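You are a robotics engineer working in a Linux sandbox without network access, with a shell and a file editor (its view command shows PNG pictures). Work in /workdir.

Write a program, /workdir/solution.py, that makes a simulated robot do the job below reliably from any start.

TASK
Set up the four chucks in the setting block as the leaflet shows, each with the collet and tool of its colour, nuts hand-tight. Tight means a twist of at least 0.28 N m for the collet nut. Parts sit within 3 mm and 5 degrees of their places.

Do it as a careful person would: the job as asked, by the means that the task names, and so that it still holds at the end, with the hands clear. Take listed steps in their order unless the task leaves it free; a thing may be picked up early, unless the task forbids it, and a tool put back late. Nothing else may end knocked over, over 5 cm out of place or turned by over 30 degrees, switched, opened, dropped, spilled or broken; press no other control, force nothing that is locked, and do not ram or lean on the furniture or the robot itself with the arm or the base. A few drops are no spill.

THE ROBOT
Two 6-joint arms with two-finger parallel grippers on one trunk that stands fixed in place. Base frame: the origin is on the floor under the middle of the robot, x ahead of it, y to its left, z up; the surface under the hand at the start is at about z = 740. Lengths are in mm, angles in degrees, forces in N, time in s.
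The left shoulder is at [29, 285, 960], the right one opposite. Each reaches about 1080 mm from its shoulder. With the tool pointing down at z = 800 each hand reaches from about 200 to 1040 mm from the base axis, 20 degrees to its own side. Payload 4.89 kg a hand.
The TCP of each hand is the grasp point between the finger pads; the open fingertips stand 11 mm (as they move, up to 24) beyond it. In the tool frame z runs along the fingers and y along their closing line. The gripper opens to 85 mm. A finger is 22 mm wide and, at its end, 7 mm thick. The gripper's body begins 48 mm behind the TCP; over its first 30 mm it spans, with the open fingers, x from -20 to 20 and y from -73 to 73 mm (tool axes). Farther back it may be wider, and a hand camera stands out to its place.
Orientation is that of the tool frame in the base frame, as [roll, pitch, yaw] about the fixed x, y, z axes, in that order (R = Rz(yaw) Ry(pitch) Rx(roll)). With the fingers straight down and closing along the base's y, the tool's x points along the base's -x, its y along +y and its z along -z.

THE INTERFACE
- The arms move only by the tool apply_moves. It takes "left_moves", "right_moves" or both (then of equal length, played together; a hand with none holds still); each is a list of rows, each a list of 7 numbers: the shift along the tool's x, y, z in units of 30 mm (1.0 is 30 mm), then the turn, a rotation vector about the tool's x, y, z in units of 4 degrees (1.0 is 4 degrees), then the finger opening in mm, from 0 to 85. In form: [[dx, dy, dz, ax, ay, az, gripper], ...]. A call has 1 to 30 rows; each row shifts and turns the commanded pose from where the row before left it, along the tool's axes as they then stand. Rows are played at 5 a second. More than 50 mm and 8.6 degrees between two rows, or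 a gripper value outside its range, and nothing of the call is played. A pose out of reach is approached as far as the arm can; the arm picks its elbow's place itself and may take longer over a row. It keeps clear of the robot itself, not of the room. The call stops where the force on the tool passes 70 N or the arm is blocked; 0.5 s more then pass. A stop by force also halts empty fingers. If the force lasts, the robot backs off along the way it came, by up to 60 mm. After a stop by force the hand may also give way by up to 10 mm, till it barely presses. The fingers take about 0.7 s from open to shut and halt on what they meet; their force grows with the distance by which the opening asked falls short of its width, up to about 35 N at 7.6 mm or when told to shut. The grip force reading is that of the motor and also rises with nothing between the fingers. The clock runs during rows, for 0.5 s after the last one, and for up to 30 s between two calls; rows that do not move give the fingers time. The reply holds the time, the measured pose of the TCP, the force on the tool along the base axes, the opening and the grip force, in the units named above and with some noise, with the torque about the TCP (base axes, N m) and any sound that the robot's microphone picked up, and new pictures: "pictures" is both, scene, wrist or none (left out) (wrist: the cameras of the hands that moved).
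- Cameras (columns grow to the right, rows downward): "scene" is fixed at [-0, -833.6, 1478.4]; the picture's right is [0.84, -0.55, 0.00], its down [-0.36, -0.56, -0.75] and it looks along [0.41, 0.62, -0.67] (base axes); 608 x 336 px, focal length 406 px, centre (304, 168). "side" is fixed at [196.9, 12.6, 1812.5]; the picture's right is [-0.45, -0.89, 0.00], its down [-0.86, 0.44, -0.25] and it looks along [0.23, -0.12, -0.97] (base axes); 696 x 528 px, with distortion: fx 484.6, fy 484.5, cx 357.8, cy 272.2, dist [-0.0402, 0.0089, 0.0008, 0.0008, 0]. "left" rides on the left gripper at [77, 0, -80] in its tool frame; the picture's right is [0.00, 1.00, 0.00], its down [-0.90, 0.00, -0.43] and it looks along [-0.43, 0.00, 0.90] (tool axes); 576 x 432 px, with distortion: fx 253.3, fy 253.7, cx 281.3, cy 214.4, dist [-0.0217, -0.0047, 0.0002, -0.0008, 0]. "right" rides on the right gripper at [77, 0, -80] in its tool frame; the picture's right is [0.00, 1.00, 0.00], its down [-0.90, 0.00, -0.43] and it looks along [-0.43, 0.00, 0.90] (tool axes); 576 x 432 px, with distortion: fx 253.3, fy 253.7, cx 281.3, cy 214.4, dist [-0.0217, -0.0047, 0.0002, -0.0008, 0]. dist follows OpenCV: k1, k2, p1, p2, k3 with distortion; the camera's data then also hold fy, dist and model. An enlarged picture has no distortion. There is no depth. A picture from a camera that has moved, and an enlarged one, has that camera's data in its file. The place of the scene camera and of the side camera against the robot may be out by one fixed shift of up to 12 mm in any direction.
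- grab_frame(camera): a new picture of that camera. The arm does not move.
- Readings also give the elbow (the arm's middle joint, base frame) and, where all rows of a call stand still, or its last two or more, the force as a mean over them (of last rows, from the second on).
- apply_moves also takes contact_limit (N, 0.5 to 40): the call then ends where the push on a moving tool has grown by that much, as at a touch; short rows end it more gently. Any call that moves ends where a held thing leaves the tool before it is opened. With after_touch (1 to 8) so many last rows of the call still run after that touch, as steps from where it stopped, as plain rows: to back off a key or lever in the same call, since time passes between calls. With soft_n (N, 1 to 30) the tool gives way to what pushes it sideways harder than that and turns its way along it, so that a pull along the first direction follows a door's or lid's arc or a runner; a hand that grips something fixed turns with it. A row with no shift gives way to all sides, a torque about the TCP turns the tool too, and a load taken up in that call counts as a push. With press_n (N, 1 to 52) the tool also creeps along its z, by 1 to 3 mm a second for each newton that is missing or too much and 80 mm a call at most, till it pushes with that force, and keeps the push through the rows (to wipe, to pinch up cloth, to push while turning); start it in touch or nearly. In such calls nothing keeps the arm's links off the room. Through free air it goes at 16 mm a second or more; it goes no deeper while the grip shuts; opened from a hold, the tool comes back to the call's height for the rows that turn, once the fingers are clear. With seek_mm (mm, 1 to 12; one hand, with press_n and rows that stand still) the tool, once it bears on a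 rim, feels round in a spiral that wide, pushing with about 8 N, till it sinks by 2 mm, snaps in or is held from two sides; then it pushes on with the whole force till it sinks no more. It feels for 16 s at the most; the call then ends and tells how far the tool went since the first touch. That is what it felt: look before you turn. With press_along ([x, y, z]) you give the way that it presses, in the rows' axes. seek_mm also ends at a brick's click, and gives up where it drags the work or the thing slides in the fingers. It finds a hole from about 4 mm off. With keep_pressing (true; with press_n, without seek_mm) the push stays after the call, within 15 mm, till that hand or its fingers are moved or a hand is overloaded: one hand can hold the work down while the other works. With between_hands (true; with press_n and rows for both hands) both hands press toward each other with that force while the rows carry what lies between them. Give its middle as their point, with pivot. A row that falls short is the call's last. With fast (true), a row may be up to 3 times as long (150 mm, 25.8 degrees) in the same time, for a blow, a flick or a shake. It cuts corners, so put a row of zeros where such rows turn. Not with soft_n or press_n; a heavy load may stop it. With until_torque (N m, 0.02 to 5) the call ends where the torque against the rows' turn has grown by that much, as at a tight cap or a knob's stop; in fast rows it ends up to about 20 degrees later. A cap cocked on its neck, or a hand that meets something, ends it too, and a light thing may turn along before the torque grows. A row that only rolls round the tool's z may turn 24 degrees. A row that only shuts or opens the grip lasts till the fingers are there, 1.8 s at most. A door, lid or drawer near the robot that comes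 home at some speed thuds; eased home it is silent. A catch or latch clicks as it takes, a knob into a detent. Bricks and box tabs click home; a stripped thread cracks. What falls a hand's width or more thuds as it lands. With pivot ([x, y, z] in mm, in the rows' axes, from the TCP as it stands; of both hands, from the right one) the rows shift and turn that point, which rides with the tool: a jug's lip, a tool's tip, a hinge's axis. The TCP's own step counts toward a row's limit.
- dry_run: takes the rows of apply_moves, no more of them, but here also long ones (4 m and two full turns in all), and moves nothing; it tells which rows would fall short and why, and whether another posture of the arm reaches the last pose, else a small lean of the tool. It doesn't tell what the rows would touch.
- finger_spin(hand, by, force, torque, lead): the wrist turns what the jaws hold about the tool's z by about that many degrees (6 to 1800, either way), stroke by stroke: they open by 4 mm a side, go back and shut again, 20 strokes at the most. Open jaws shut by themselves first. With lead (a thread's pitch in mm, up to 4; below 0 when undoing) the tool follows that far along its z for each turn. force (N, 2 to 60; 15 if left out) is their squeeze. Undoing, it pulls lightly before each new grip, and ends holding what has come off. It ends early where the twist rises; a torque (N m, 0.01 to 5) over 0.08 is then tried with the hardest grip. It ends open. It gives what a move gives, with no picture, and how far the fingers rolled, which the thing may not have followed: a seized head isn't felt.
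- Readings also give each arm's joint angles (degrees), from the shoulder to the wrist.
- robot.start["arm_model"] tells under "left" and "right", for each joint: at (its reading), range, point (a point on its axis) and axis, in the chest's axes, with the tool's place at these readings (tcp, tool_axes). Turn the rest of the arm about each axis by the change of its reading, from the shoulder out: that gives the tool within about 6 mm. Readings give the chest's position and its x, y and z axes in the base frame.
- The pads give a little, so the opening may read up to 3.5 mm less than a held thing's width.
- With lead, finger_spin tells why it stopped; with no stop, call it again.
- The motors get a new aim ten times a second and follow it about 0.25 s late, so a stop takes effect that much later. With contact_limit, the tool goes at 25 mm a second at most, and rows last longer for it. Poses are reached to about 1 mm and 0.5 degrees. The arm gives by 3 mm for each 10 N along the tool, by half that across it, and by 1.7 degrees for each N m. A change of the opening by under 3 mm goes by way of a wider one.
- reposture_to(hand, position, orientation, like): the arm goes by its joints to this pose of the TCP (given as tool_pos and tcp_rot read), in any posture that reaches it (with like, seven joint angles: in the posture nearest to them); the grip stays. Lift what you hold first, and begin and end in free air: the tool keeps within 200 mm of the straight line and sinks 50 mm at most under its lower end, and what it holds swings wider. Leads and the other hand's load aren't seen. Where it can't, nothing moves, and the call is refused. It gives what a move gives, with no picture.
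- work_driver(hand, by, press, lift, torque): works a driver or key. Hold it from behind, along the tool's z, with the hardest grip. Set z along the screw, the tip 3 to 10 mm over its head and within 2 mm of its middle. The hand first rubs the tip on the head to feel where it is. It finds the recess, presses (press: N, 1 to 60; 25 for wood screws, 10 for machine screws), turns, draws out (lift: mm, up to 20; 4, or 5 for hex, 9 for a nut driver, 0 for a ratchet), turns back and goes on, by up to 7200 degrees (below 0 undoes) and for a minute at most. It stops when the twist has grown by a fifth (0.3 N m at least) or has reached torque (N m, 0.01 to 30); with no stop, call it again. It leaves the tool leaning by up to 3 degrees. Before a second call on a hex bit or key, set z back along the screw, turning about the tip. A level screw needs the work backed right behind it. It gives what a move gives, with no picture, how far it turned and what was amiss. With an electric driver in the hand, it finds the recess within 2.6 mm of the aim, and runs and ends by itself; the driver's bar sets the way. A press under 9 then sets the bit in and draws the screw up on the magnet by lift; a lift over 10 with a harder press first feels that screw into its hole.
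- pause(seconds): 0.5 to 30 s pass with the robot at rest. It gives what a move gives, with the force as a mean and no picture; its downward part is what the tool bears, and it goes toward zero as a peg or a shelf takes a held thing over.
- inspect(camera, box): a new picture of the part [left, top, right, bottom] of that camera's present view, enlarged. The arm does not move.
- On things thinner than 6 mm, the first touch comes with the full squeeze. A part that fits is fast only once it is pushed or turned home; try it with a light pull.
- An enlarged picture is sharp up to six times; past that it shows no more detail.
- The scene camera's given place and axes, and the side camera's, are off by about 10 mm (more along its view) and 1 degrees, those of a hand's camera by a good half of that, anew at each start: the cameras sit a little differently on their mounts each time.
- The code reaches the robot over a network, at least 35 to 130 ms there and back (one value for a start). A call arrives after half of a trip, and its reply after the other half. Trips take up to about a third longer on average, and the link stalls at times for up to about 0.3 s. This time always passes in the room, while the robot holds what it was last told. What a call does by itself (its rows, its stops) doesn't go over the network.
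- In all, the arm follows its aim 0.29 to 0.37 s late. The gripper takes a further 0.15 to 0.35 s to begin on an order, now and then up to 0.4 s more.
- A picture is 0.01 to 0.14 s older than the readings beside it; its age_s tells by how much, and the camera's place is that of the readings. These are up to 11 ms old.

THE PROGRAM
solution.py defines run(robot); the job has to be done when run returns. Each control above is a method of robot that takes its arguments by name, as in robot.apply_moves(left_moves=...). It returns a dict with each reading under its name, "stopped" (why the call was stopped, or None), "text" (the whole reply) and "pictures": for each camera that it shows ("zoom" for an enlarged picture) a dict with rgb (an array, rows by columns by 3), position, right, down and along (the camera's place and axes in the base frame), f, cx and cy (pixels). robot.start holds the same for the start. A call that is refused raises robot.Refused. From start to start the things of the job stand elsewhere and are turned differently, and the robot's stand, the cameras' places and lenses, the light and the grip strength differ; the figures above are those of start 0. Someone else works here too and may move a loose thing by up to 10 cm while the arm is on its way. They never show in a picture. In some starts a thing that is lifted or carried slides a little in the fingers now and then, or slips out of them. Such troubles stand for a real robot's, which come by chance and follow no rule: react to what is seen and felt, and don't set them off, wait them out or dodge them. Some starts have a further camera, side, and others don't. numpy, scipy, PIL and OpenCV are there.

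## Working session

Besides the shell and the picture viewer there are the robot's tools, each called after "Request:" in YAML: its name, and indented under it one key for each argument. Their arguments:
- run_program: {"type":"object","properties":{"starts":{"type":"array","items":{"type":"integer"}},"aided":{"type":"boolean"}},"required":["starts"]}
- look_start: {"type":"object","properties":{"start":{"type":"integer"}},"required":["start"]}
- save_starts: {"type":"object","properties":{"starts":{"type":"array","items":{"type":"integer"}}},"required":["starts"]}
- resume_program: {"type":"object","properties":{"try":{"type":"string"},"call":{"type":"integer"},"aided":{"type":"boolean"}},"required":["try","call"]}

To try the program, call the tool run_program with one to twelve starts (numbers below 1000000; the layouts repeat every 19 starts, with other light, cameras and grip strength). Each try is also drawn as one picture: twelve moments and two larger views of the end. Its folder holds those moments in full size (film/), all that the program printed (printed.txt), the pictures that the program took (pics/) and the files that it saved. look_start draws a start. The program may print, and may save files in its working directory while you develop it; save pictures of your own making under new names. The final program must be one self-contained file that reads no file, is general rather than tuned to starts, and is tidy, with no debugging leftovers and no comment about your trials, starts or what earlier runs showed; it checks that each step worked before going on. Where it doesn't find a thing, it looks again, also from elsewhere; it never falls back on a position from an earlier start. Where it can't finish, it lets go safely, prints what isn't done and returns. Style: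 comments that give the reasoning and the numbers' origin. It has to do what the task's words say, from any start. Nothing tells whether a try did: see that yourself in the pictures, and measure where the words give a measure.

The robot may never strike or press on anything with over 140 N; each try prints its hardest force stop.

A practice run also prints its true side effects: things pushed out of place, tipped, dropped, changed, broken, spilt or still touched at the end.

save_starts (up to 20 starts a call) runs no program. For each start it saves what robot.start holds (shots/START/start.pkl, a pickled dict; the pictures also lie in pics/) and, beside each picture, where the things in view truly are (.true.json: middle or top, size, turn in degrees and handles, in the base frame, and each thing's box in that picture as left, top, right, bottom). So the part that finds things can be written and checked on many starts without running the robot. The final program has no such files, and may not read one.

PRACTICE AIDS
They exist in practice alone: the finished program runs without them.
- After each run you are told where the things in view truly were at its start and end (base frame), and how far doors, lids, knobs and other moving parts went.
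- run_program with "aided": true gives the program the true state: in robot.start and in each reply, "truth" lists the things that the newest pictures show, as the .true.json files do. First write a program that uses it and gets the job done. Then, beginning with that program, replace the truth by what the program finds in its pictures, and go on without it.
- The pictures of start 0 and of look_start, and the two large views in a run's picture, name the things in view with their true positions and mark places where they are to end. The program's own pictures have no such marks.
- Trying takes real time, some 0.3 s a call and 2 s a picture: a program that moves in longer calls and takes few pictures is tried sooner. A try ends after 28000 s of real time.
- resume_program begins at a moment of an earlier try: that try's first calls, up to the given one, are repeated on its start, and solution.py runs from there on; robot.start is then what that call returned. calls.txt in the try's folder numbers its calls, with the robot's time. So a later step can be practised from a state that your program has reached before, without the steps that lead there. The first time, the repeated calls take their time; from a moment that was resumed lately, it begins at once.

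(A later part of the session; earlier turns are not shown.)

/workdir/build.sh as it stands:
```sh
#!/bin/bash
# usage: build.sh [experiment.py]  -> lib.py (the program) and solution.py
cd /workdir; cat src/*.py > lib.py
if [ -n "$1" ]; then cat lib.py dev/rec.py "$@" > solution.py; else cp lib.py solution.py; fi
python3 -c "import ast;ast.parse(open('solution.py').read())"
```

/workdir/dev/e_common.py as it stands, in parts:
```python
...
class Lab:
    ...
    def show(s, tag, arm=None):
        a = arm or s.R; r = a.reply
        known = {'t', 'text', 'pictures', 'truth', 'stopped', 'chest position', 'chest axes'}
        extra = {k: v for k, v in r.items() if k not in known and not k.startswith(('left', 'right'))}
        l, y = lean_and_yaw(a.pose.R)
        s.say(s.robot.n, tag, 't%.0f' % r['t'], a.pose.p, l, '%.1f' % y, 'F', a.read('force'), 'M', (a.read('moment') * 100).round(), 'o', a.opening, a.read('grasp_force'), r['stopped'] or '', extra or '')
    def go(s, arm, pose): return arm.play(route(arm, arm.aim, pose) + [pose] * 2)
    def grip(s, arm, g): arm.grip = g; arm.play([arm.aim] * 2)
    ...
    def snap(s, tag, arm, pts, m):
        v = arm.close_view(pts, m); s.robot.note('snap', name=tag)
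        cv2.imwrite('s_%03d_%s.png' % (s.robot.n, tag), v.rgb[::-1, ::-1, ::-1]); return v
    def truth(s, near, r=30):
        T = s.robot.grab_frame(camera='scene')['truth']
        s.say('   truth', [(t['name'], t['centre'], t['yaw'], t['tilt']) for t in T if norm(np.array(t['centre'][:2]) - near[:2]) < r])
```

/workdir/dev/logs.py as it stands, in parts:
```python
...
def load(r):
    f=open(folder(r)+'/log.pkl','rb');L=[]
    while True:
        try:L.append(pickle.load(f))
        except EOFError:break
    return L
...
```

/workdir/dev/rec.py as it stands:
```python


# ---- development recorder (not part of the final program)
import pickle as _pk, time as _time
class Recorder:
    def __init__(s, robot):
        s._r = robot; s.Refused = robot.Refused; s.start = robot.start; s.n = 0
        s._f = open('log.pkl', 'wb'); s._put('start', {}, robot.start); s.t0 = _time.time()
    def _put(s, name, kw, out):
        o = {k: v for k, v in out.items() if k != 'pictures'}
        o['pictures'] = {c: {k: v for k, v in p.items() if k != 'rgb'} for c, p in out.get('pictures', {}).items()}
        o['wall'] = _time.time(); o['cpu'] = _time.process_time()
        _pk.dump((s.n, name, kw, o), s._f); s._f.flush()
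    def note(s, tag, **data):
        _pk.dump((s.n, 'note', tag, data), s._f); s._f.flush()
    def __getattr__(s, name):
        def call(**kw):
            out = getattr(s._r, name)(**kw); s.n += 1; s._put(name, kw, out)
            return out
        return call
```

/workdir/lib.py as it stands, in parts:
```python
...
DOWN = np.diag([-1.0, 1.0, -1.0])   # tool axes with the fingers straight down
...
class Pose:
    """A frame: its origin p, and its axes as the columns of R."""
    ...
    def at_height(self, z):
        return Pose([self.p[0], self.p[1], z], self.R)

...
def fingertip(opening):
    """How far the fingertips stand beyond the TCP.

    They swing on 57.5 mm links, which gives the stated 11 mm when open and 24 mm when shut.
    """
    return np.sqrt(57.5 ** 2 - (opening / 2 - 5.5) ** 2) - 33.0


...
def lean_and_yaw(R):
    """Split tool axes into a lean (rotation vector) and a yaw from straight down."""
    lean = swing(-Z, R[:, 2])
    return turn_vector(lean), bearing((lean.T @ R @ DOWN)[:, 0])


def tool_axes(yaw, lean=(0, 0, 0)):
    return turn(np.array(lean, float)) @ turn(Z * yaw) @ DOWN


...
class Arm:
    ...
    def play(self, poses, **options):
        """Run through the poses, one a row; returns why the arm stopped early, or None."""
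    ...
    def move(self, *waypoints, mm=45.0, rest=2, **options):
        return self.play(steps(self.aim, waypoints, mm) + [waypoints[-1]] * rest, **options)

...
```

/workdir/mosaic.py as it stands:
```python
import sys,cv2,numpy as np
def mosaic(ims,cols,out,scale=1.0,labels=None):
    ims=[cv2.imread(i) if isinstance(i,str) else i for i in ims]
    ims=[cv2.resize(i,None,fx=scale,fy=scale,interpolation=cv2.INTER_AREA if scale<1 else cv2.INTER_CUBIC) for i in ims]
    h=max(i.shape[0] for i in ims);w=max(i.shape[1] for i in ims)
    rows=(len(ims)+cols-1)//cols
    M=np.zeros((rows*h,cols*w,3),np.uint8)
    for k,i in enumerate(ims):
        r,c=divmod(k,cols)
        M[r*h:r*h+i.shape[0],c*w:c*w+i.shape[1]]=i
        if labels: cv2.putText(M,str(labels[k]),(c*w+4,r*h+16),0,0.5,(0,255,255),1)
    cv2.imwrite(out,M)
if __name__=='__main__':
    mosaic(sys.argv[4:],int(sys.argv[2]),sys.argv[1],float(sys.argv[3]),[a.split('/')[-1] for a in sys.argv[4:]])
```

```bash
cd /workdir && cut -c1-420 runs/007_start1/out.txt; python3 - <<'EOF'
import glob,cv2
from mosaic import mosaic
f=sorted(glob.glob('runs/007_start1/s_*.png'))
mosaic([cv2.imread(x)[:,150:430] for x in f],6,'v/a.png',0.9,[x.split('/')[-1][2:-4] for x in f])
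EOF
```

```text
/workdir/runs/007_start1
4 at t10 [361.3 -36.7 856.4] [-0.1  0.1  0. ] -32.9 F [-0.2 -0.5  0.1] M [-3.  0.  0.] o 52.2 0.1  
5 grip t12 [361.2 -36.7 856.5] [-0.1  0.1  0. ] -33.1 F [-0.7 -0.3  0. ] M [ 2. -6.  1.] o 31.8 21.5  
6 lift t14 [362.2 -36.9 999.5] [ 0.1 -0.1  0. ] -33.1 F [-0.1  0.7 -3.1] M [-1.  0. -1.] o 31.8 21.9  
8 over t20 [ 479.  -186.4  936.1] [0. 0. 0.] 89.8 F [ 0.1  0.5 -2.9] M [ 2.  2. -3.] o 31.8 21.5  
10 in1 t24 [ 478.8 -186.2  872.8] [0. 0. 0.] 89.8 F [ 0.3  0.7 -1.9] M [-2.  3.  1.] o 31.8 21.8  
12 in2 t26 [ 479.7 -187.3  862.5] [-0.  -0.1  0. ] 89.8 F [ 1.4  0.2 -3.2] M [ 0. -7.  3.] o 31.8 22.4 stopped in row 8 (right hand): the force on the tool changed by as much as was asked; the commanded pose now lies on the row's line, as far along as the tool got {'stopped in row 8 (right hand)': "the force on the tool changed by as much as was asked; the commanded pose now lies on the row's line, as far along as th
14 open t28 [ 479.7 -187.3  862.5] [-0.  -0.1  0. ] 89.8 F [ 0.2 -0.1  0.3] M [ 0.  2. -1.] o 46.3 0.1  
   truth [('blue-ringed chuck', [480.0, -187.0, 803.0], 89.0, 0)]
19 at t36 [ 403.5 -221.1  789.1] [-0.  -0.4  0. ] 89.9 F [-1.7  0.   4.6] M [ -1. -23.  -3.] o 45.2 0.1  
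20 grip t37 [ 403.6 -221.2  787.7] [0.2 0.1 0. ] 90.1 F [ 0.1 -0.3  0.1] M [ 0. -3.  0.] o 24.6 22.1  
21 lift t40 [ 404.2 -219.8  997.5] [0.2 0.1 0. ] 90.1 F [-0.2  0.4 -1.1] M [ 0.  0. -5.] o 24.6 21.6  
23 over t42 [ 480.1 -186.1  916.2] [0. 0. 0.] 90.1 F [-0.6 -0.9 -1.9] M [ 2.  2. -2.] o 24.6 21.7  
25 in t46 [ 479.5 -187.2  884. ] [0. 0. 0.] 90.1 F [ 1.1 -0.4 -0.3] M [3. 0. 0.] o 24.5 22.2 stopped in row 14 (right hand): the force on the tool changed by as much as was asked; the commanded pose now lies on the row's line, as far along as the tool got {'stopped in row 14 (right hand)': "the force on the tool changed by as much as was asked; the commanded pose now lies on the row's line, as far along as the tool g
27 open t48 [ 479.5 -187.2  884. ] [0. 0. 0.] 90.1 F [-0.2  0.6 -1. ] M [0. 2. 0.] o 38.9 0.0  
   truth [('blue-ringed chuck', [480.0, -187.0, 803.0], 89.0, 0), ('blue collet', [479.0, -187.0, 854.0], 18.0, 0)]
33 at t55 [ 339.2 -220.2  769.9] [0.1 0.4 0. ] 90.1 F [-0.3  1.3  6.7] M [ 5. 27. -2.] o 62.9 2.1  
34 grip t56 [ 340.2 -219.6  774.1] [-0.1  0.6  0. ] 90.1 F [ 1.   0.4 -0.3] M [ 1.  6. -1.] o 42.1 21.0 stopped in row 1 (right hand): the force on the tool passed its limit at 70 N (the readings are from after the stop); the commanded pose is now the measured one {'stops so far': '1, the hardest at 70 N', 'stopped in row 1 (right hand)': 'the force on the tool passed its limit at 70 N (the readings are from after th
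35 lift t57 [ 340.  -219.4  773.9] [-0.   0.8  0. ] 90.1 F [ 0.4 -0.2 -0.6] M [-1.  9.  2.] o 42.1 21.0 stopped in row 1 (right hand): the force on the tool passed its limit at 70 N (the readings are from after the stop); the commanded pose is now the measured one {'stops so far': '2, the hardest at 70 N', 'stopped in row 1 (right hand)': 'the force on the tool passed its limit at 70 N (the readings are from after th
37 over t61 [ 481.8 -187.5  915.5] [0. 0. 0.] 90.1 F [-0.2 -0.5 -0.9] M [-1.  5.  4.] o 42.1 21.9  {'stops so far': '2, the hardest at 70 N'}
39 on t64 [ 479.5 -187.1  889.7] [ 0.1 -0.1  0. ] 90.1 F [ 2.6  2.1 -2.4] M [  9. -11.   6.] o 42.1 21.6 stopped in row 11 (right hand): the force on the tool changed by as much as was asked; the commanded pose now lies on the row's line, as far along as the tool got {'stops so far': '2, the hardest at 70 N', 'stopped in row 11 (right hand)': "the force on the tool changed by as much as was asked; the commanded pose 
   truth [('blue-ringed chuck', [480.0, -188.0, 803.0], 90.0, 1), ('blue collet', [480.0, -188.0, 854.0], 23.0, 1), ('collet nut', [480.0, -188.0, 869.0], -150.0, 1)]
42 turn t66 [ 480.6 -187.2  889.3] [ 0.1 -0.5  0. ] 30.0 F [1.9 2.2 3.6] M [4. 2. 6.] o 42.1 21.5  {'stops so far': '2, the hardest at 70 N'}
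43 turn t68 [ 480.2 -188.2  888.9] [-0.  -0.4  0. ] -30.2 F [ 3.4 -2.   3.9] M [-10.  -3.   9.] o 42.1 21.2  {'stops so far': '2, the hardest at 70 N'}
44 turn t69 [ 479.8 -188.5  888.6] [-0.3 -0.4  0. ] -90.2 F [ 0.7 -3.1  4.1] M [-2.  6.  1.] o 42.1 22.3  {'stops so far': '2, the hardest at 70 N'}
   truth [('blue-ringed chuck', [480.0, -187.0, 803.0], 89.0, 0), ('blue collet', [480.0, -187.0, 854.0], 22.0, 0), ('collet nut', [480.0, -187.0, 868.0], 30.0, 0)]
47 spin t100 [ 480.6 -186.8  887.5] [ 0.1 -0.4  0. ] -89.8 F [-0.4  0.1  0.7] M [ 0. -2.  2.] o 63.8 0.1  {'stops so far': '2, the hardest at 70 N', 'fingers rolled': 360.0, 'strokes': 3}
t: 99.6
left_tool_pos: [479.3, 92.1, 1022.5]
left_tcp_rot: [179.9, 42.7, 90.0]
left_force: [-0.3, -0.2, 0.0]
left_mean force: [-0.08, 0.23, 0.05]
left_moment: [0.0, -0.03, -0.02]
left_opening: 85.4
left_grasp_force: 0.1
left_joint angles: [4.0, -1.7, 0.0, 120.9, 123.0, 47.5, -84.4]
left_elbow: [45.8, 411.7, 1384.2]
right_tool_pos: [480.6, -186.8, 887.5]
right_tcp_rot: [179.6, -0.1, 90.2]
right_force: [-0.4, 0.1, 0.7]
right_mean force: [-0.04, 0.13, -0.05]
right_moment: [0.0, -0.02, 0.02]
right_opening: 63.8
right_grasp_force: 0.1
right_joint angles: [12.8, 8.1, 0.0, 121.9, 130.4, 89.9, 102.6]

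49 open t101 [ 480.6 -186.8  887.5] [ 0.1 -0.3  0. ] -89.8 F [ 0.1 -0.6  0.4] M [0. 3. 0.] o 56.4 0.0  {'stops so far': '2, the hardest at 70 N'}
   truth [('blue-ringed chuck', [480.0, -187.0, 803.0], 89.0, 0), ('blue collet', [480.0, -187.0, 854.0], 22.0, 0), ('collet nut', [480.0, -187.0, 866.0], 31.0, 0)]
54 at t112 [ 452.1 -346.6  809.8] [-0.   0.1  0. ] 90.0 F [-0.5 -0.9  0.9] M [-1.  0. -2.] o 40.2 0.1  {'stops so far': '2, the hardest at 70 N'}
55 grip t114 [ 452.1 -346.6  809.9] [0.  0.1 0. ] 89.9 F [ 0.8 -0.7  0.4] M [ 1. -2.  3.] o 20.0 21.3  {'stops so far': '2, the hardest at 70 N'}
56 lift t116 [ 453.  -346.7 1002.4] [-0.   0.1  0. ] 90.0 F [ 0.2  0.1 -0.7] M [2. 0. 0.] o 20.0 22.1  {'stops so far': '2, the hardest at 70 N'}
58 over t120 [ 479.9 -185.4  965.2] [-0.1 -0.2  0. ] 90.0 F [ 0.  -0.1 -0.4] M [0. 2. 2.] o 20.0 21.8  {'stops so far': '2, the hardest at 70 N'}
60 in t125 [ 480.6 -186.5  907.6] [-0.1 -0.2  0. ] 89.9 F [0.  0.1 0.4] M [-1.  3. -1.] o 20.0 22.2 stopped in row 22 (right hand): the force on the tool changed by as much as was asked; the commanded pose now lies on the row's line, as far along as the tool got {'stops so far': '2, the hardest at 70 N', 'stopped in row 22 (right hand)': "the force on the tool changed by as much as was asked; the commanded pose now l
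62 open t126 [ 480.6 -186.5  907.6] [-0.1 -0.2  0. ] 89.9 F [ 0.8  0.4 -0.3] M [ 1. -2. -1.] o 34.3 0.1  {'stops so far': '2, the hardest at 70 N'}
   truth [('blue-ringed chuck', [480.0, -187.0, 803.0], 89.0, 0), ('blue collet', [480.0, -187.0, 854.0], 22.0, 0), ('blue-collared countersink', [480.0, -187.0, 877.0], -180.0, 0), ('collet nut', [480.0, -187.0, 866.0], 31.0, 0)]
67 over t131 [ 478.3 -188.   930.1] [0.  0.3 0. ] 89.9 F [-0.4  0.7  1.4] M [3. 0. 2.] o 56.3 0.0  {'stops so far': '2, the hardest at 70 N'}
68 around t134 [ 479.6 -187.9  890.4] [0.  0.3 0. ] 89.9 F [ 0.  -0.5  0.9] M [-3. -2.  2.] o 56.3 0.1  {'stops so far': '2, the hardest at 70 N'}
70 spin t179 [ 479.9 -187.2  889.2] [ 0.7 -0.6  0. ] -89.6 F [-0.3  0.   0.6] M [ 0. -1. -1.] o 63.7 0.1  {'stops so far': '2, the hardest at 70 N', 'fingers rolled': 720.0, 'strokes': 5}
t: 179.2
left_tool_pos: [479.3, 92.1, 1022.5]
left_tcp_rot: [179.9, 42.7, 90.0]
left_force: [0.7, -0.4, -0.3]
left_mean force: [0.02, 0.03, -0.12]
left_moment: [-0.03, -0.02, 0.01]
left_opening: 85.4
left_grasp_force: 0.0
left_joint angles: [4.0, -1.7, 0.0, 120.9, 123.0, 47.5, -84.4]
left_elbow: [45
   truth [('blue-ringed chuck', [480.0, -187.0, 803.0], 89.0, 0), ('blue collet', [480.0, -187.0, 854.0], 21.0, 0), ('blue-collared countersink', [480.0, -187.0, 877.0], 127.0, 0), ('collet nut', [480.0, -187.0, 863.0], 31.0, 0)]
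73 spin t244 [ 479.9 -186.4  893. ] [-0.2 -0.6  0. ] -139.2 F [ 0.1  0.4 -0.5] M [-2. -1. -1.] o 63.1 0.0  {'stops so far': '2, the hardest at 70 N', 'fingers rolled': 650.0, 'strokes': 6}
t: 243.9
left_tool_pos: [479.3, 92.1, 1022.5]
left_tcp_rot: [179.9, 42.7, 90.0]
left_force: [-0.3, 0.5, 0.1]
left_mean force: [-0.01, -0.1, -0.28]
left_moment: [0.01, -0.04, -0.01]
left_opening: 85.4
left_grasp_force: 0.1
left_joint angles: [4.0, -1.7, 0.0, 120.9, 123.0, 47.5, -84.4]
left_elbow: [45
   truth [('blue-ringed chuck', [480.0, -187.0, 803.0], 89.0, 0), ('blue collet', [480.0, -186.0, 854.0], 21.0, 0), ('blue-collared countersink', [480.0, -186.0, 877.0], 128.0, 0), ('collet nut', [480.0, -187.0, 863.0], 6.0, 0)]
76 spin t290 [ 479.7 -185.6  899.9] [ 0.2 -0.6  0. ] 41.2 F [ 1.1 -0.6  1.1] M [4. 4. 1.] o 20.1 22.1 the grip shut on nothing {'stops so far': '2, the hardest at 70 N', 'fingers rolled': 360.0, 'strokes': 3}
t: 289.6
left_tool_pos: [479.4, 92.1, 1022.5]
left_tcp_rot: [179.9, 42.7, 90.0]
left_force: [-0.5, 0.8, 0.3]
left_mean force: [0.01, -0.28, 0.09]
left_moment: [0.03, 0.01, 0.02]
left_opening: 85.4
left_grasp_force: 0.0
left_joint angles: [4.0, -1.7, 0.0, 120.9, 123.0, 47.5, -84.4]
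left_elbow: [45.8,
   truth [('blue-ringed chuck', [480.0, -187.0, 803.0], 89.0, 0), ('blue collet', [480.0, -187.0, 854.0], 22.0, 0), ('blue-collared countersink', [480.0, -186.0, 877.0], 122.0, 1), ('collet nut', [480.0, -187.0, 863.0], 5.0, 0)]
79 spin t332 [ 480.8 -186.4  899.7] [-0.5 -0.8  0. ] -139.1 F [ 0.2 -0.5 -0.6] M [3. 0. 1.] o 30.7 0.0  {'stops so far': '2, the hardest at 70 N', 'fingers rolled': 720.0, 'strokes': 5}
t: 331.9
left_tool_pos: [479.3, 92.1, 1022.5]
left_tcp_rot: [179.9, 42.7, 90.0]
left_force: [-0.3, -1.1, -0.4]
left_mean force: [-0.01, -0.08, -0.13]
left_moment: [0.01, 0.01, 0.0]
left_opening: 85.4
left_grasp_force: 0.0
left_joint angles: [4.0, -1.7, 0.0, 120.9, 123.0, 47.5, -84.4]
left_elbow: [45
   truth [('blue-ringed chuck', [480.0, -187.0, 803.0], 89.0, 0), ('blue collet', [480.0, -186.0, 854.0], 21.0, 0), ('blue-collared countersink', [480.0, -186.0, 877.0], 118.0, 0), ('collet nut', [480.0, -187.0, 863.0], 5.0, 0)]
82 open t334 [ 480.8 -186.4  899.7] [-0.5 -0.8  0. ] -139.0 F [-0.1 -0.4  0.4] M [3. 2. 4.] o 56.0 0.1  {'stops so far': '2, the hardest at 70 N'}
```

View /workdir/v/a.png

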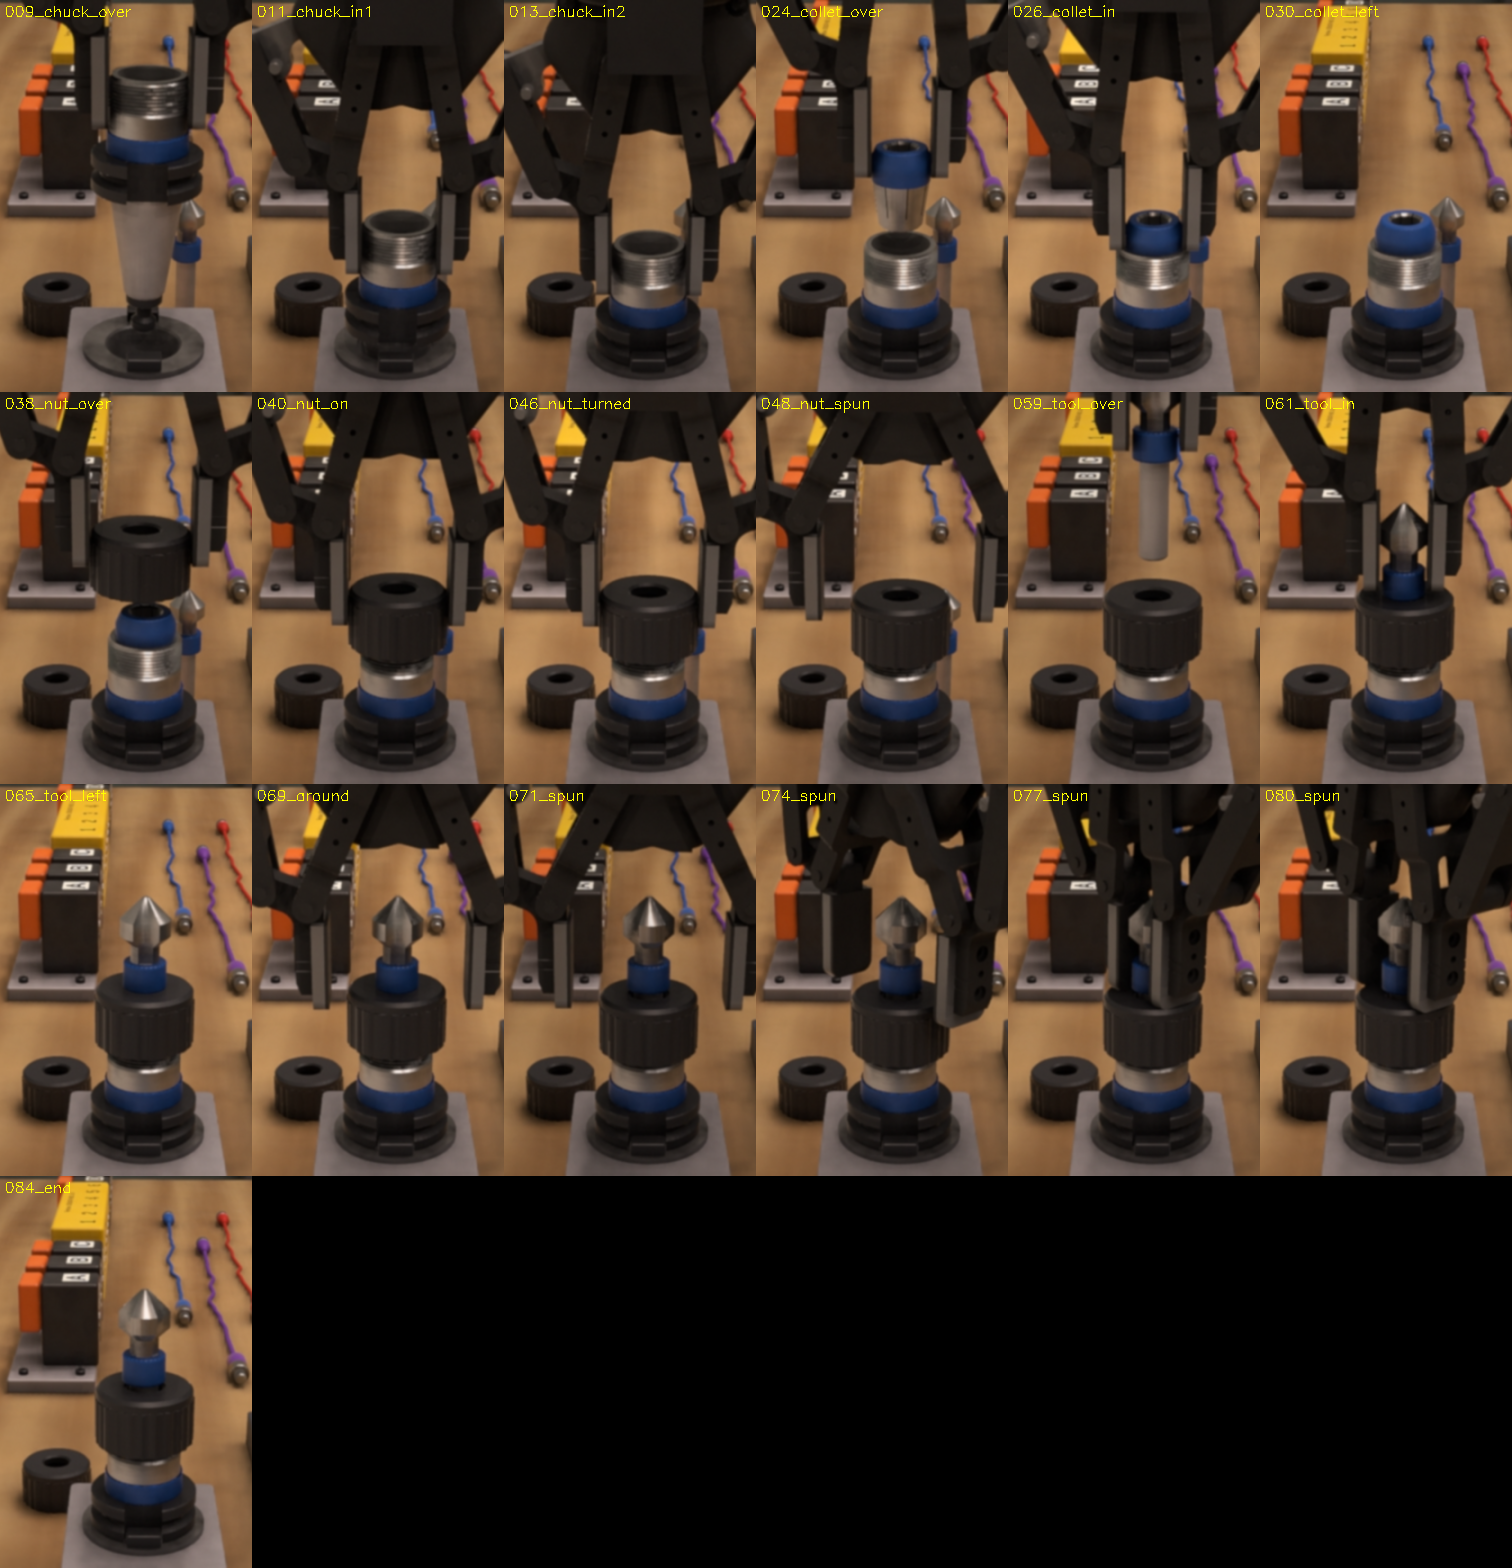

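```bash
cd /workdir && python3 - <<'EOF'
import sys;sys.path.insert(0,'dev')
from logs import *
for n,name,kw,o in load(7):
    if name=='finger_spin': print(n,[l for l in o['text'].split('\n') if not l.startswith(('left_','right_','chest','t:'))])
EOF
sed -i "s/r\['stopped'\] or '', extra or '')/(r['stopped'] or '')[:90], {k: v for k, v in extra.items() if not k.startswith('stop')} or '')/; s/v.rgb\[::-1, ::-1, ::-1\])/v.rgb[::-1, ::-1, ::-1].astype('u1'))/" dev/e_common.py
cat > dev/e_phys2.py <<'EOF'

def run(robot):
    b = Lab(robot); L, R, robot = b.L, b.R, b.robot
    S = np.array([480, -187, 812.])
    def snap(tag): b.snap(tag, L, [S, S + Z * 130], 20)
    R.grip = 52
    P = lambda yaw, z=887: Pose([S[0], S[1], z], tool_axes(yaw))
    R.move(P(90))
    for k in range(4):
        b.grip(R, 0)
        s = R.play([P(y, 887 - (90 - y) / 240) for y in np.linspace(90, -90, 9)[1:]], until_torque=0.15); b.show('turn')
        if s: break
        b.grip(R, 52); R.play([P(y) for y in np.linspace(-90, 90, 9)[1:]] + [P(90)]); b.show('back')
    b.grip(R, 52); R.move(P(90)); b.grip(R, 0); b.truth(S)
    for y in np.arange(85, -91, -5):
        R.play([P(y)] + [P(y)]); b.show('t')
        if y % 30 == 0: b.truth(S)
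    b.grip(R, 52); R.move(P(0)); b.truth(S)
    b.go(L, Pose([430, 300, 1100], DOWN))
EOF
./build.sh dev/e_common.py dev/e_phys2.py
```

```text
47 ['stops so far: 2, the hardest at 70 N', 'fingers rolled: 360.0', 'strokes: 3']
70 ['stops so far: 2, the hardest at 70 N', 'fingers rolled: 720.0', 'strokes: 5']
73 ['stops so far: 2, the hardest at 70 N', 'fingers rolled: 650.0', 'strokes: 6']
76 ['stops so far: 2, the hardest at 70 N', 'fingers rolled: 360.0', 'strokes: 3', 'stopped: the grip shut on nothing']
79 ['stops so far: 2, the hardest at 70 N', 'fingers rolled: 720.0', 'strokes: 5']
```

Request:
resume_program:
  try: "007_start1"
  call: 68
  aided: true

```text
start 1: the program ran to its end; ended at 226 s after 67 calls; force stops 2, the hardest at 70 N; side effects: none; picture: runs/008_start1/film.png
truly, at the start (base frame, mm): red-ringed chuck middle [425.0, 322.0, 797.0], turned 106.0 degrees; red collet middle [479.0, -281.0, 757.0], turned -10.0 degrees; red-collared touch stylus middle [390.0, -408.0, 788.0], turned -90.0 degrees; yellow-ringed chuck middle [387.0, -138.0, 797.0], turned -13.0 degrees; yellow collet middle [287.0, -127.0, 757.0], turned 166.0 degrees; yellow-collared twist drill middle [390.0, -366.0, 793.0], turned -90.0 degrees; green-ringed chuck middle [292.0, 341.0, 797.0], turned 112.0 degrees; green collet middle [228.0, -361.0, 757.0], turned 0.0 degrees; green-collared reamer middle [390.0, -282.0, 791.0], turned -90.0 degrees; blue-ringed chuck middle [361.0, -38.0, 797.0], turned -33.0 degrees; blue collet middle [404.0, -221.0, 757.0], turned 11.0 degrees; blue-collared countersink middle [452.0, -347.0, 780.0], turned 179.0 degrees; collet nut middle [285.0, -43.0, 752.0], turned 97.0 degrees; collet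 nut middle [361.0, 79.0, 752.0], turned -56.0 degrees; collet nut middle [339.0, -221.0, 752.0], turned -150.0 degrees; collet nut middle [530.0, -341.0, 752.0], turned 97.0 degrees
truly, at the end (base frame, mm): red-ringed chuck middle [425.0, 322.0, 797.0], turned 106.0 degrees; red collet middle [479.0, -281.0, 757.0], turned -10.0 degrees; red-collared touch stylus middle [390.0, -408.0, 788.0], turned -90.0 degrees; yellow-ringed chuck middle [387.0, -138.0, 797.0], turned -13.0 degrees; yellow collet middle [287.0, -127.0, 757.0], turned 166.0 degrees; yellow-collared twist drill middle [390.0, -366.0, 793.0], turned -90.0 degrees; green-ringed chuck middle [292.0, 341.0, 797.0], turned 112.0 degrees; green collet middle [228.0, -361.0, 757.0], turned 0.0 degrees; green-collared reamer middle [390.0, -282.0, 791.0], turned -90.0 degrees; blue-ringed chuck middle [480.0, -188.0, 803.0], turned 89.0 degrees; blue collet middle [480.0, -188.0, 854.0], turned 21.0 degrees; blue-collared countersink middle [480.0, -188.0, 877.0], turned 125.0 degrees; collet nut middle [285.0, -43.0, 752.0], turned 97.0 degrees; collet nut middle [361.0, 79.0, 752.0], turned -56.0 degrees; collet nut middle [480.0, -188.0, 863.0], turned 9.0 degrees; collet nut middle [530.0, -341.0, 752.0], turned 97.0 degrees
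```

```bash
cd /workdir && sed -E "s/\('blue[^)]*\),? ?//g" runs/008_start1/out.txt | cut -c1-200
```

```text
/workdir/runs/008_start1
3 turn t140 [ 480.  -187.2  886.7] [0.1 0.1 0. ] -89.7 F [-1.1 -0.9  0. ] M [0. 3. 5.] o 41.9 21.2  
5 back t144 [ 480.  -187.1  887.1] [0.2 0.2 0. ] 90.3 F [ 0.5 -0.4  0.3] M [ 0. -5.  1.] o 52.5 0.0  
7 turn t149 [ 479.9 -187.6  886.5] [ 0.2 -0.2  0. ] -89.8 F [ 0. -1.  0.] M [1. 4. 5.] o 42.1 21.7  
9 back t153 [ 480.2 -187.5  886.4] [0.2 0.2 0. ] 90.1 F [ 0.  -0.9  0.4] M [3. 0. 1.] o 52.2 0.1  
11 turn t158 [ 480.1 -187.7  886.1] [0.2 0.  0. ] -89.6 F [-1.1 -1.  -0.4] M [ 4. -5.  5.] o 42.1 21.2  
13 back t162 [ 479.8 -186.4  886.9] [0.3 0.  0. ] 90.4 F [ 0.6 -0.9  0.3] M [0. 1. 1.] o 52.4 0.0  
15 turn t166 [ 479.9 -187.5  886.2] [-0.   0.1  0. ] -89.9 F [-2.  -2.3  0.4] M [-10.   1.  10.] o 41.9 22.1  
17 back t170 [ 479.8 -187.1  887.3] [0.1 0.1 0. ] 90.1 F [-0.3  0.1  0.1] M [-2.  1.  0.] o 52.3 0.0  
   truth [('collet nut', [480.0, -187.0, 863.0], 31.0, 0)]
22 t t176 [ 479.9 -187.1  887.4] [0.1 0.2 0. ] 85.4 F [ 0.4 -0.3  0. ] M [-3.  1.  9.] o 42.0 21.6  
23 t t177 [ 480.  -187.1  887.4] [0.1 0.2 0. ] 80.3 F [-3.7  0.5  3.6] M [-2.  1. 13.] o 42.0 22.1  
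24 t t178 [ 479.7 -187.1  887.1] [ 0.  -0.2  0. ] 75.2 F [-1.5 -0.1  2.6] M [ 2.  5. 13.] o 41.4 21.8  
25 t t179 [ 479.7 -187.2  886.9] [0. 0. 0.] 70.0 F [-3.1  0.5  1.1] M [4. 5. 6.] o 41.2 20.6  
26 t t180 [ 480.  -186.7  886.9] [-0.   0.1  0. ] 65.3 F [-2.9 -0.7  1. ] M [ 1.  1. 16.] o 40.4 19.3  
27 t t182 [ 479.9 -186.7  886.9] [-0.1  0.   0. ] 60.3 F [-2.7  0.3  0.1] M [ 1.  6. 31.] o 40.4 19.3  
   truth [('collet nut', [480.0, -187.0, 863.0], 16.0, 0)]
29 t t183 [ 479.9 -186.6  886.8] [-0.1  0.1  0. ] 55.7 F [-0.4  0.  -0.7] M [-2.  0. 36.] o 40.8 19.7  
30 t t184 [ 480.1 -186.6  886.4] [-0.1 -0.   0. ] 50.3 F [-0.4  0.3  2.1] M [-4.  5. 35.] o 41.6 21.9  
31 t t185 [ 480.1 -186.6  886.3] [-0.1  0.1  0. ] 45.1 F [ 0.6 -0.7 -0.3] M [ 4. -2. 28.] o 41.8 21.9  
32 t t186 [ 480.2 -186.6  886.3] [ 0.3 -0.   0. ] 40.1 F [0.4 0.5 0.1] M [-2.  3. 21.] o 41.8 21.9  
33 t t187 [ 479.7 -187.1  886.4] [0.2 0.  0. ] 34.8 F [-3.6  0.9  0.8] M [ 2.  5. 10.] o 41.6 21.2  
34 t t188 [ 480.3 -187.1  886.7] [0.3 0.2 0. ] 29.9 F [-2.2  1.4  0.8] M [3. 6. 3.] o 40.8 20.4  
   truth [('collet nut', [480.0, -187.0, 863.0], 12.0, 0)]
36 t t190 [ 480.5 -186.8  886.7] [-0.2 -0.1  0. ] 25.4 F [0.4 0.1 0.7] M [ 7. -3. 38.] o 40.8 19.7  
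37 t t192 [ 480.4 -186.9  886.7] [-0.2 -0.1  0. ] 20.2 F [-0.7 -1.1 -0.1] M [ 4.  3. 24.] o 41.6 21.1  
38 t t193 [ 480.  -187.2  887.2] [-0.1  0.1  0. ] 15.4 F [-1.2  2.8  0.7] M [-2.  3. 30.] o 41.9 21.3  
39 t t194 [ 480.2 -187.2  887.6] [-0.1  0.1  0. ] 10.0 F [ 0.7 -0.2 -0.7] M [-1.  0. 19.] o 41.9 21.8  
40 t t195 [ 480.8 -187.   887.8] [-0.   0.2  0. ] 5.0 F [-1.7  1.4  0.2] M [ 6.  7. 12.] o 41.6 21.4  
41 t t197 [ 480.7 -187.4  887.9] [0.  0.1 0. ] -0.3 F [0.  0.2 2.7] M [-6. -2. -5.] o 41.2 21.1  
   truth [('collet nut', [480.0, -187.0, 863.0], 11.0, 0)]
43 t t198 [ 480.7 -187.4  887.7] [-0.1  0.1  0. ] -4.8 F [-0.2 -0.1 -0.3] M [-1.  0. 33.] o 40.8 19.5  
44 t t199 [ 479.8 -187.3  887.4] [0. 0. 0.] -9.8 F [ 0.5 -1.1  0.7] M [ 1.  0. 33.] o 41.1 20.6  
45 t t200 [ 479.7 -187.3  887.3] [-0.1  0.1  0. ] -14.9 F [ 0.  -0.4  1. ] M [ 1.  0. 24.] o 41.8 21.9  
46 t t201 [ 479.7 -187.2  887.3] [-0.1  0.1  0. ] -20.0 F [ 0.6 -0.3  0. ] M [-2.  2. 23.] o 41.8 21.4  
47 t t202 [ 479.7 -187.2  887.4] [-0.1  0.   0. ] -25.2 F [0.7 0.8 0.9] M [-3. -3. 11.] o 41.6 21.0  
48 t t204 [ 479.7 -187.2  887.2] [-0.1  0.1  0. ] -30.5 F [-0.2  0.   1.1] M [ 0. -1. -1.] o 41.2 20.5  
   truth [('collet nut', [480.0, -187.0, 863.0], 10.0, 0)]
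50 t t205 [ 479.7 -187.1  887.2] [-0.1  0.1  0. ] -34.8 F [ 0.4 -0.3  1.6] M [-3.  2. 26.] o 40.3 19.3  
51 t t206 [ 479.7 -187.   887.2] [-0.1  0.1  0. ] -39.5 F [ 0.1 -0.2 -0.2] M [ 2.  1. 45.] o 41.1 20.6  
52 t t207 [ 479.7 -187.   887.2] [-0.1  0.1  0. ] -44.9 F [ 0.2 -0.3  0.2] M [ 3.  3. 31.] o 41.7 21.4  
53 t t208 [ 479.9 -187.2  887.2] [0. 0. 0.] -50.1 F [ 0.1 -0.3 -0.4] M [ 0.  0. 24.] o 42.0 21.5  
54 t t209 [ 479.8 -187.1  887.3] [0. 0. 0.] -55.0 F [0.3 0.3 0. ] M [-3.  1. 15.] o 41.6 21.1  
55 t t210 [ 479.9 -187.1  887.1] [0. 0. 0.] -60.3 F [-0.6  0.   2.8] M [-1. -2.  2.] o 41.5 20.3  
   truth [('collet nut', [480.0, -187.0, 863.0], 10.0, 0)]
57 t t212 [ 480.2 -187.8  886.9] [ 0.  -0.1  0. ] -65.0 F [ 0.4 -0.4  3.7] M [-5. -4. 15.] o 40.5 20.1  
58 t t213 [ 479.9 -187.4  886.9] [ 0.  -0.1  0. ] -69.5 F [ 1.   0.  -0.2] M [ 3.  2. 39.] o 41.3 20.9  
59 t t214 [ 479.9 -187.2  886.8] [ 0.  -0.1  0. ] -74.6 F [ 1.  -0.1  0.6] M [ 2.  0. 28.] o 41.7 21.1  
60 t t215 [ 479.9 -187.2  886.8] [ 0.  -0.1  0. ] -79.9 F [0.  0.2 0.2] M [-2.  4. 22.] o 42.0 21.7  
61 t t216 [ 479.9 -187.1  886.8] [ 0.  -0.1  0. ] -85.1 F [0.5 0.2 0.6] M [ 2.  0. 20.] o 42.0 22.1  
62 t t217 [ 479.9 -187.   886.9] [-0.  -0.1  0. ] -90.4 F [0.5 0.3 0.3] M [1. 2. 9.] o 41.1 20.3  
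   truth [('collet nut', [480.0, -187.0, 863.0], 9.0, 0)]
   truth [('collet nut', [480.0, -188.0, 863.0], 9.0, 0)]
```

```bash
cd /workdir && cat > dev/e_phys2.py <<'EOF'

def run(robot):
    b = Lab(robot); L, R, robot = b.L, b.R, b.robot
    S = np.array([480, -187, 812.])
    def snap(tag): b.snap(tag, L, [S, S + Z * 130], 20)
    R.grip = 52
    P = lambda yaw, z=887: Pose([S[0], S[1], z], tool_axes(yaw))
    R.move(P(90))
    def back(z):
        b.grip(R, 52); R.play([P(y, z) for y in np.linspace(lean_and_yaw(R.aim.R)[1], 90, 10)[1:]] + [P(90, z)] * 2); b.grip(R, 0)
    for k in range(4):
        back(887)
        s = R.play([P(y, 887 - (90 - y) / 240) for y in np.linspace(90, -90, 9)[1:]], until_torque=0.15); b.show('turn')
    for z, step, tq in ((887, 2, .2), (887, 2, .3), (887, 2, .4), (887, 2, .5), (887, 2, .6), (877, 2, .6), (877, 6, .7), (877, 6, .8), (877, 20, 1.), (877, 20, 1.5)):
        back(z)
        R.play([P(y, z) for y in np.arange(90, -90, -step)[1:29]], until_torque=tq); b.show('%s %s %s' % (z, step, tq)); b.truth(S)
    back(892)
    for z in np.arange(891, 880, -1.5):
        R.move(P(90, z), rest=0); b.show('push')
    R.play([R.aim] * 10); b.show('wait')
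    b.grip(R, 52); R.move(P(90, 860), mm=2, contact_limit=5); b.show('deep'); snap('deep')
    R.move(P(90, 1000))
    for g in (85, 60, 42, 25, 0):
        R.grip = g; p = Pose([300, 120, 790], tool_axes(0)); 
        if g == 85: b.go(L, Pose([430, 560, 1100], DOWN)); b.go(R, p.at_height(1000))
        R.move(p, rest=5); R.move(p.at_height(735), mm=1.5, contact_limit=3); b.show('tip %.1f' % fingertip(g)); R.move(p)
EOF
./build.sh dev/e_common.py dev/e_phys2.py
```

```text
(no output)
```

Request:
resume_program:
  try: "007_start1"
  call: 68
  aided: true

```text
start 1: the program crashed; ended at 292 s after 69 calls; force stops 0; side effects: none; picture: runs/009_start1/film.png
truly, at the start (base frame, mm): red-ringed chuck middle [425.0, 322.0, 797.0], turned 106.0 degrees; red collet middle [479.0, -281.0, 757.0], turned -10.0 degrees; red-collared touch stylus middle [390.0, -408.0, 788.0], turned -90.0 degrees; yellow-ringed chuck middle [387.0, -138.0, 797.0], turned -13.0 degrees; yellow collet middle [287.0, -127.0, 757.0], turned 166.0 degrees; yellow-collared twist drill middle [390.0, -366.0, 793.0], turned -90.0 degrees; green-ringed chuck middle [292.0, 341.0, 797.0], turned 112.0 degrees; green collet middle [228.0, -361.0, 757.0], turned 0.0 degrees; green-collared reamer middle [390.0, -282.0, 791.0], turned -90.0 degrees; blue-ringed chuck middle [361.0, -38.0, 797.0], turned -33.0 degrees; blue collet middle [404.0, -221.0, 757.0], turned 11.0 degrees; blue-collared countersink middle [452.0, -347.0, 780.0], turned 179.0 degrees; collet nut middle [285.0, -43.0, 752.0], turned 97.0 degrees; collet nut middle [361.0, 79.0, 752.0], turned -56.0 degrees; collet nut middle [339.0, -221.0, 752.0], turned -150.0 degrees; collet nut middle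 [530.0, -341.0, 752.0], turned 97.0 degrees
truly, at the end (base frame, mm): red-ringed chuck middle [425.0, 322.0, 797.0], turned 106.0 degrees; red collet middle [479.0, -281.0, 757.0], turned -10.0 degrees; red-collared touch stylus middle [390.0, -408.0, 788.0], turned -90.0 degrees; yellow-ringed chuck middle [387.0, -138.0, 797.0], turned -13.0 degrees; yellow collet middle [287.0, -127.0, 757.0], turned 166.0 degrees; yellow-collared twist drill middle [390.0, -366.0, 793.0], turned -90.0 degrees; green-ringed chuck middle [292.0, 341.0, 797.0], turned 112.0 degrees; green collet middle [228.0, -361.0, 757.0], turned 0.0 degrees; green-collared reamer middle [390.0, -282.0, 791.0], turned -90.0 degrees; blue-ringed chuck middle [480.0, -187.0, 803.0], turned 89.0 degrees; blue-collared countersink middle [480.0, -187.0, 877.0], turned 130.0 degrees; collet nut middle [285.0, -43.0, 752.0], turned 97.0 degrees; collet nut middle [361.0, 79.0, 752.0], turned -56.0 degrees; collet nut middle [480.0, -187.0, 863.0], turned 3.0 degrees; collet nut middle [530.0, -341.0, 752.0], turned 97.0 degrees; leaflet middle [717.0, -126.0, 873.0], turned -77.0 degrees
Traceback (most recent call last):
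  File "solution.py", line 647, in run
    back(892)
    ~~~~^^^^^
  File "solution.py", line 640, in back
    b.grip(R, 52); R.play([P(y, z) for y in np.linspace(lean_and_yaw(R.aim.R)[1], 90, 10)[1:]] + [P(90, z)] * 2); b.grip(R, 0)
                   ~~~~~~^^^^^^^^^^^^^^^^^^^^^^^^^^^^^^^^^^^^^^^^^^^^^^^^^^^^^^^^^^^^^^^^^^^^^^^^^^^^^^^^^^^^^^^
  File "solution.py", line 536, in play
    self.reply = self.robot.apply_moves(**self.rows(batch), **options)
                 ~~~~~~~~~~~~~~~~~~~~~~^^^^^^^^^^^^^^^^^^^^^^^^^^^^^^^
  File "solution.py", line 597, in call
    out = getattr(s._r, name)(**kw); s.n += 1; s._put(name, kw, out)
Refused: row 1 steps farther than a row can; nothing moved
```

```bash
cd /workdir && sed -E "s/\('blue[^)]*\),? ?//g; s/stopped in row//; s/.right hand.: the//" runs/009_start1/out.txt | cut -c1-170
```

```text
/workdir/runs/009_start1
5 turn t144 [ 480.  -187.2  886.5] [-0.1 -0.   0. ] -89.9 F [ 0.2 -0.2  3.3] M [-3.  0.  3.] o 41.8 21.7  
9 turn t153 [ 480.  -186.9  886.2] [ 0.3 -0.2  0. ] -89.9 F [ 1.  -0.4  2.5] M [-2. -1.  7.] o 42.1 21.8  
13 turn t162 [ 479.9 -186.9  886.2] [ 0.2 -0.2  0. ] -89.9 F [-0.6  0.3  2.6] M [ -3. -16.   2.] o 42.2 21.5  
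17 turn t171 [ 479.7 -186.9  886.5] [ 0.2 -0.1  0. ] -89.8 F [-0.6 -0.6  0.4] M [-2.  0.  6.] o 42.0 21.6  
21 887 2 0.2 t183 [ 479.8 -187.4  886.9] [0.  0.1 0. ] 63.3 F [ 0.  -0.5  0.1] M [ 0. -7. -3.] o 40.6 19.5  16  torque grew by the amount asked; the commanded pose is 
   truth [('collet nut', [480.0, -187.0, 863.0], 19.0, 0)]
26 887 2 0.3 t190 [ 479.9 -186.7  887.1] [-0.2  0.1  0. ] 87.4 F [-0.5 -0.2 -0.1] M [ 0. -1. -1.] o 40.7 22.1  4  torque grew by the amount asked; the commanded pose is  
   truth [('collet nut', [480.0, -187.0, 863.0], 14.0, 0)]
31 887 2 0.4 t198 [ 480.  -187.   887.1] [0.3 0.1 0. ] 86.9 F [-0.4  0.1  0. ] M [ 3. 11. -6.] o 40.8 21.6  4  torque grew by the amount asked; the commanded pose is  
   truth [('collet nut', [480.0, -187.0, 863.0], 13.0, 0)]
36 887 2 0.5 t213 [ 479.8 -187.1  886.6] [-0.1  0.   0. ] 34.5 F [-1.5  0.2  0.8] M [-3.  4. 12.] o 41.6 22.0  
   truth [('collet nut', [480.0, -187.0, 863.0], 11.0, 0)]
41 887 2 0.6 t227 [ 480.  -187.1  886.7] [ 0.1 -0.3  0. ] 34.2 F [-0.1  0.3  0.2] M [-2.  0. 18.] o 41.6 22.2  
   truth [('collet nut', [480.0, -187.0, 863.0], 10.0, 0)]
46 877 2 0.6 t242 [ 480.1 -187.   876.4] [ 0.1 -0.1  0. ] 34.4 F [-0.5 -1.   0.1] M [ 0.  3. 14.] o 41.8 21.6  
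   truth [('collet nut', [480.0, -187.0, 863.0], 9.0, 0)]
51 877 6 0.7 t257 [ 480.  -186.8  876.6] [-0.2 -0.   0. ] -77.5 F [0.3 0.6 2. ] M [ 0.  4. 32.] o 41.6 21.8  
   truth [('collet nut', [480.0, -187.0, 863.0], 8.0, 0)]
56 877 6 0.8 t272 [ 480.  -187.2  876.8] [-0.2  0.1  0. ] -77.1 F [-0.4 -0.4  0. ] M [ 3.  0. 29.] o 41.4 22.3  
   truth [('collet nut', [480.0, -187.0, 863.0], 7.0, 0)]
61 877 20 1.0 t281 [ 480.1 -187.3  876.8] [0. 0. 0.] -69.9 F [ 0.   0.5 -0.6] M [-8.  4.  8.] o 40.4 20.3  
   truth [('collet nut', [480.0, -187.0, 863.0], 5.0, 0)]
66 877 20 1.5 t290 [ 480.1 -187.5  876.8] [-0.2 -0.1  0. ] -70.1 F [-0.4 -0.3  0.2] M [ 0. -1. -2.] o 40.9 21.7  
   truth [('collet nut', [480.0, -187.0, 863.0], 3.0, 0)]
```

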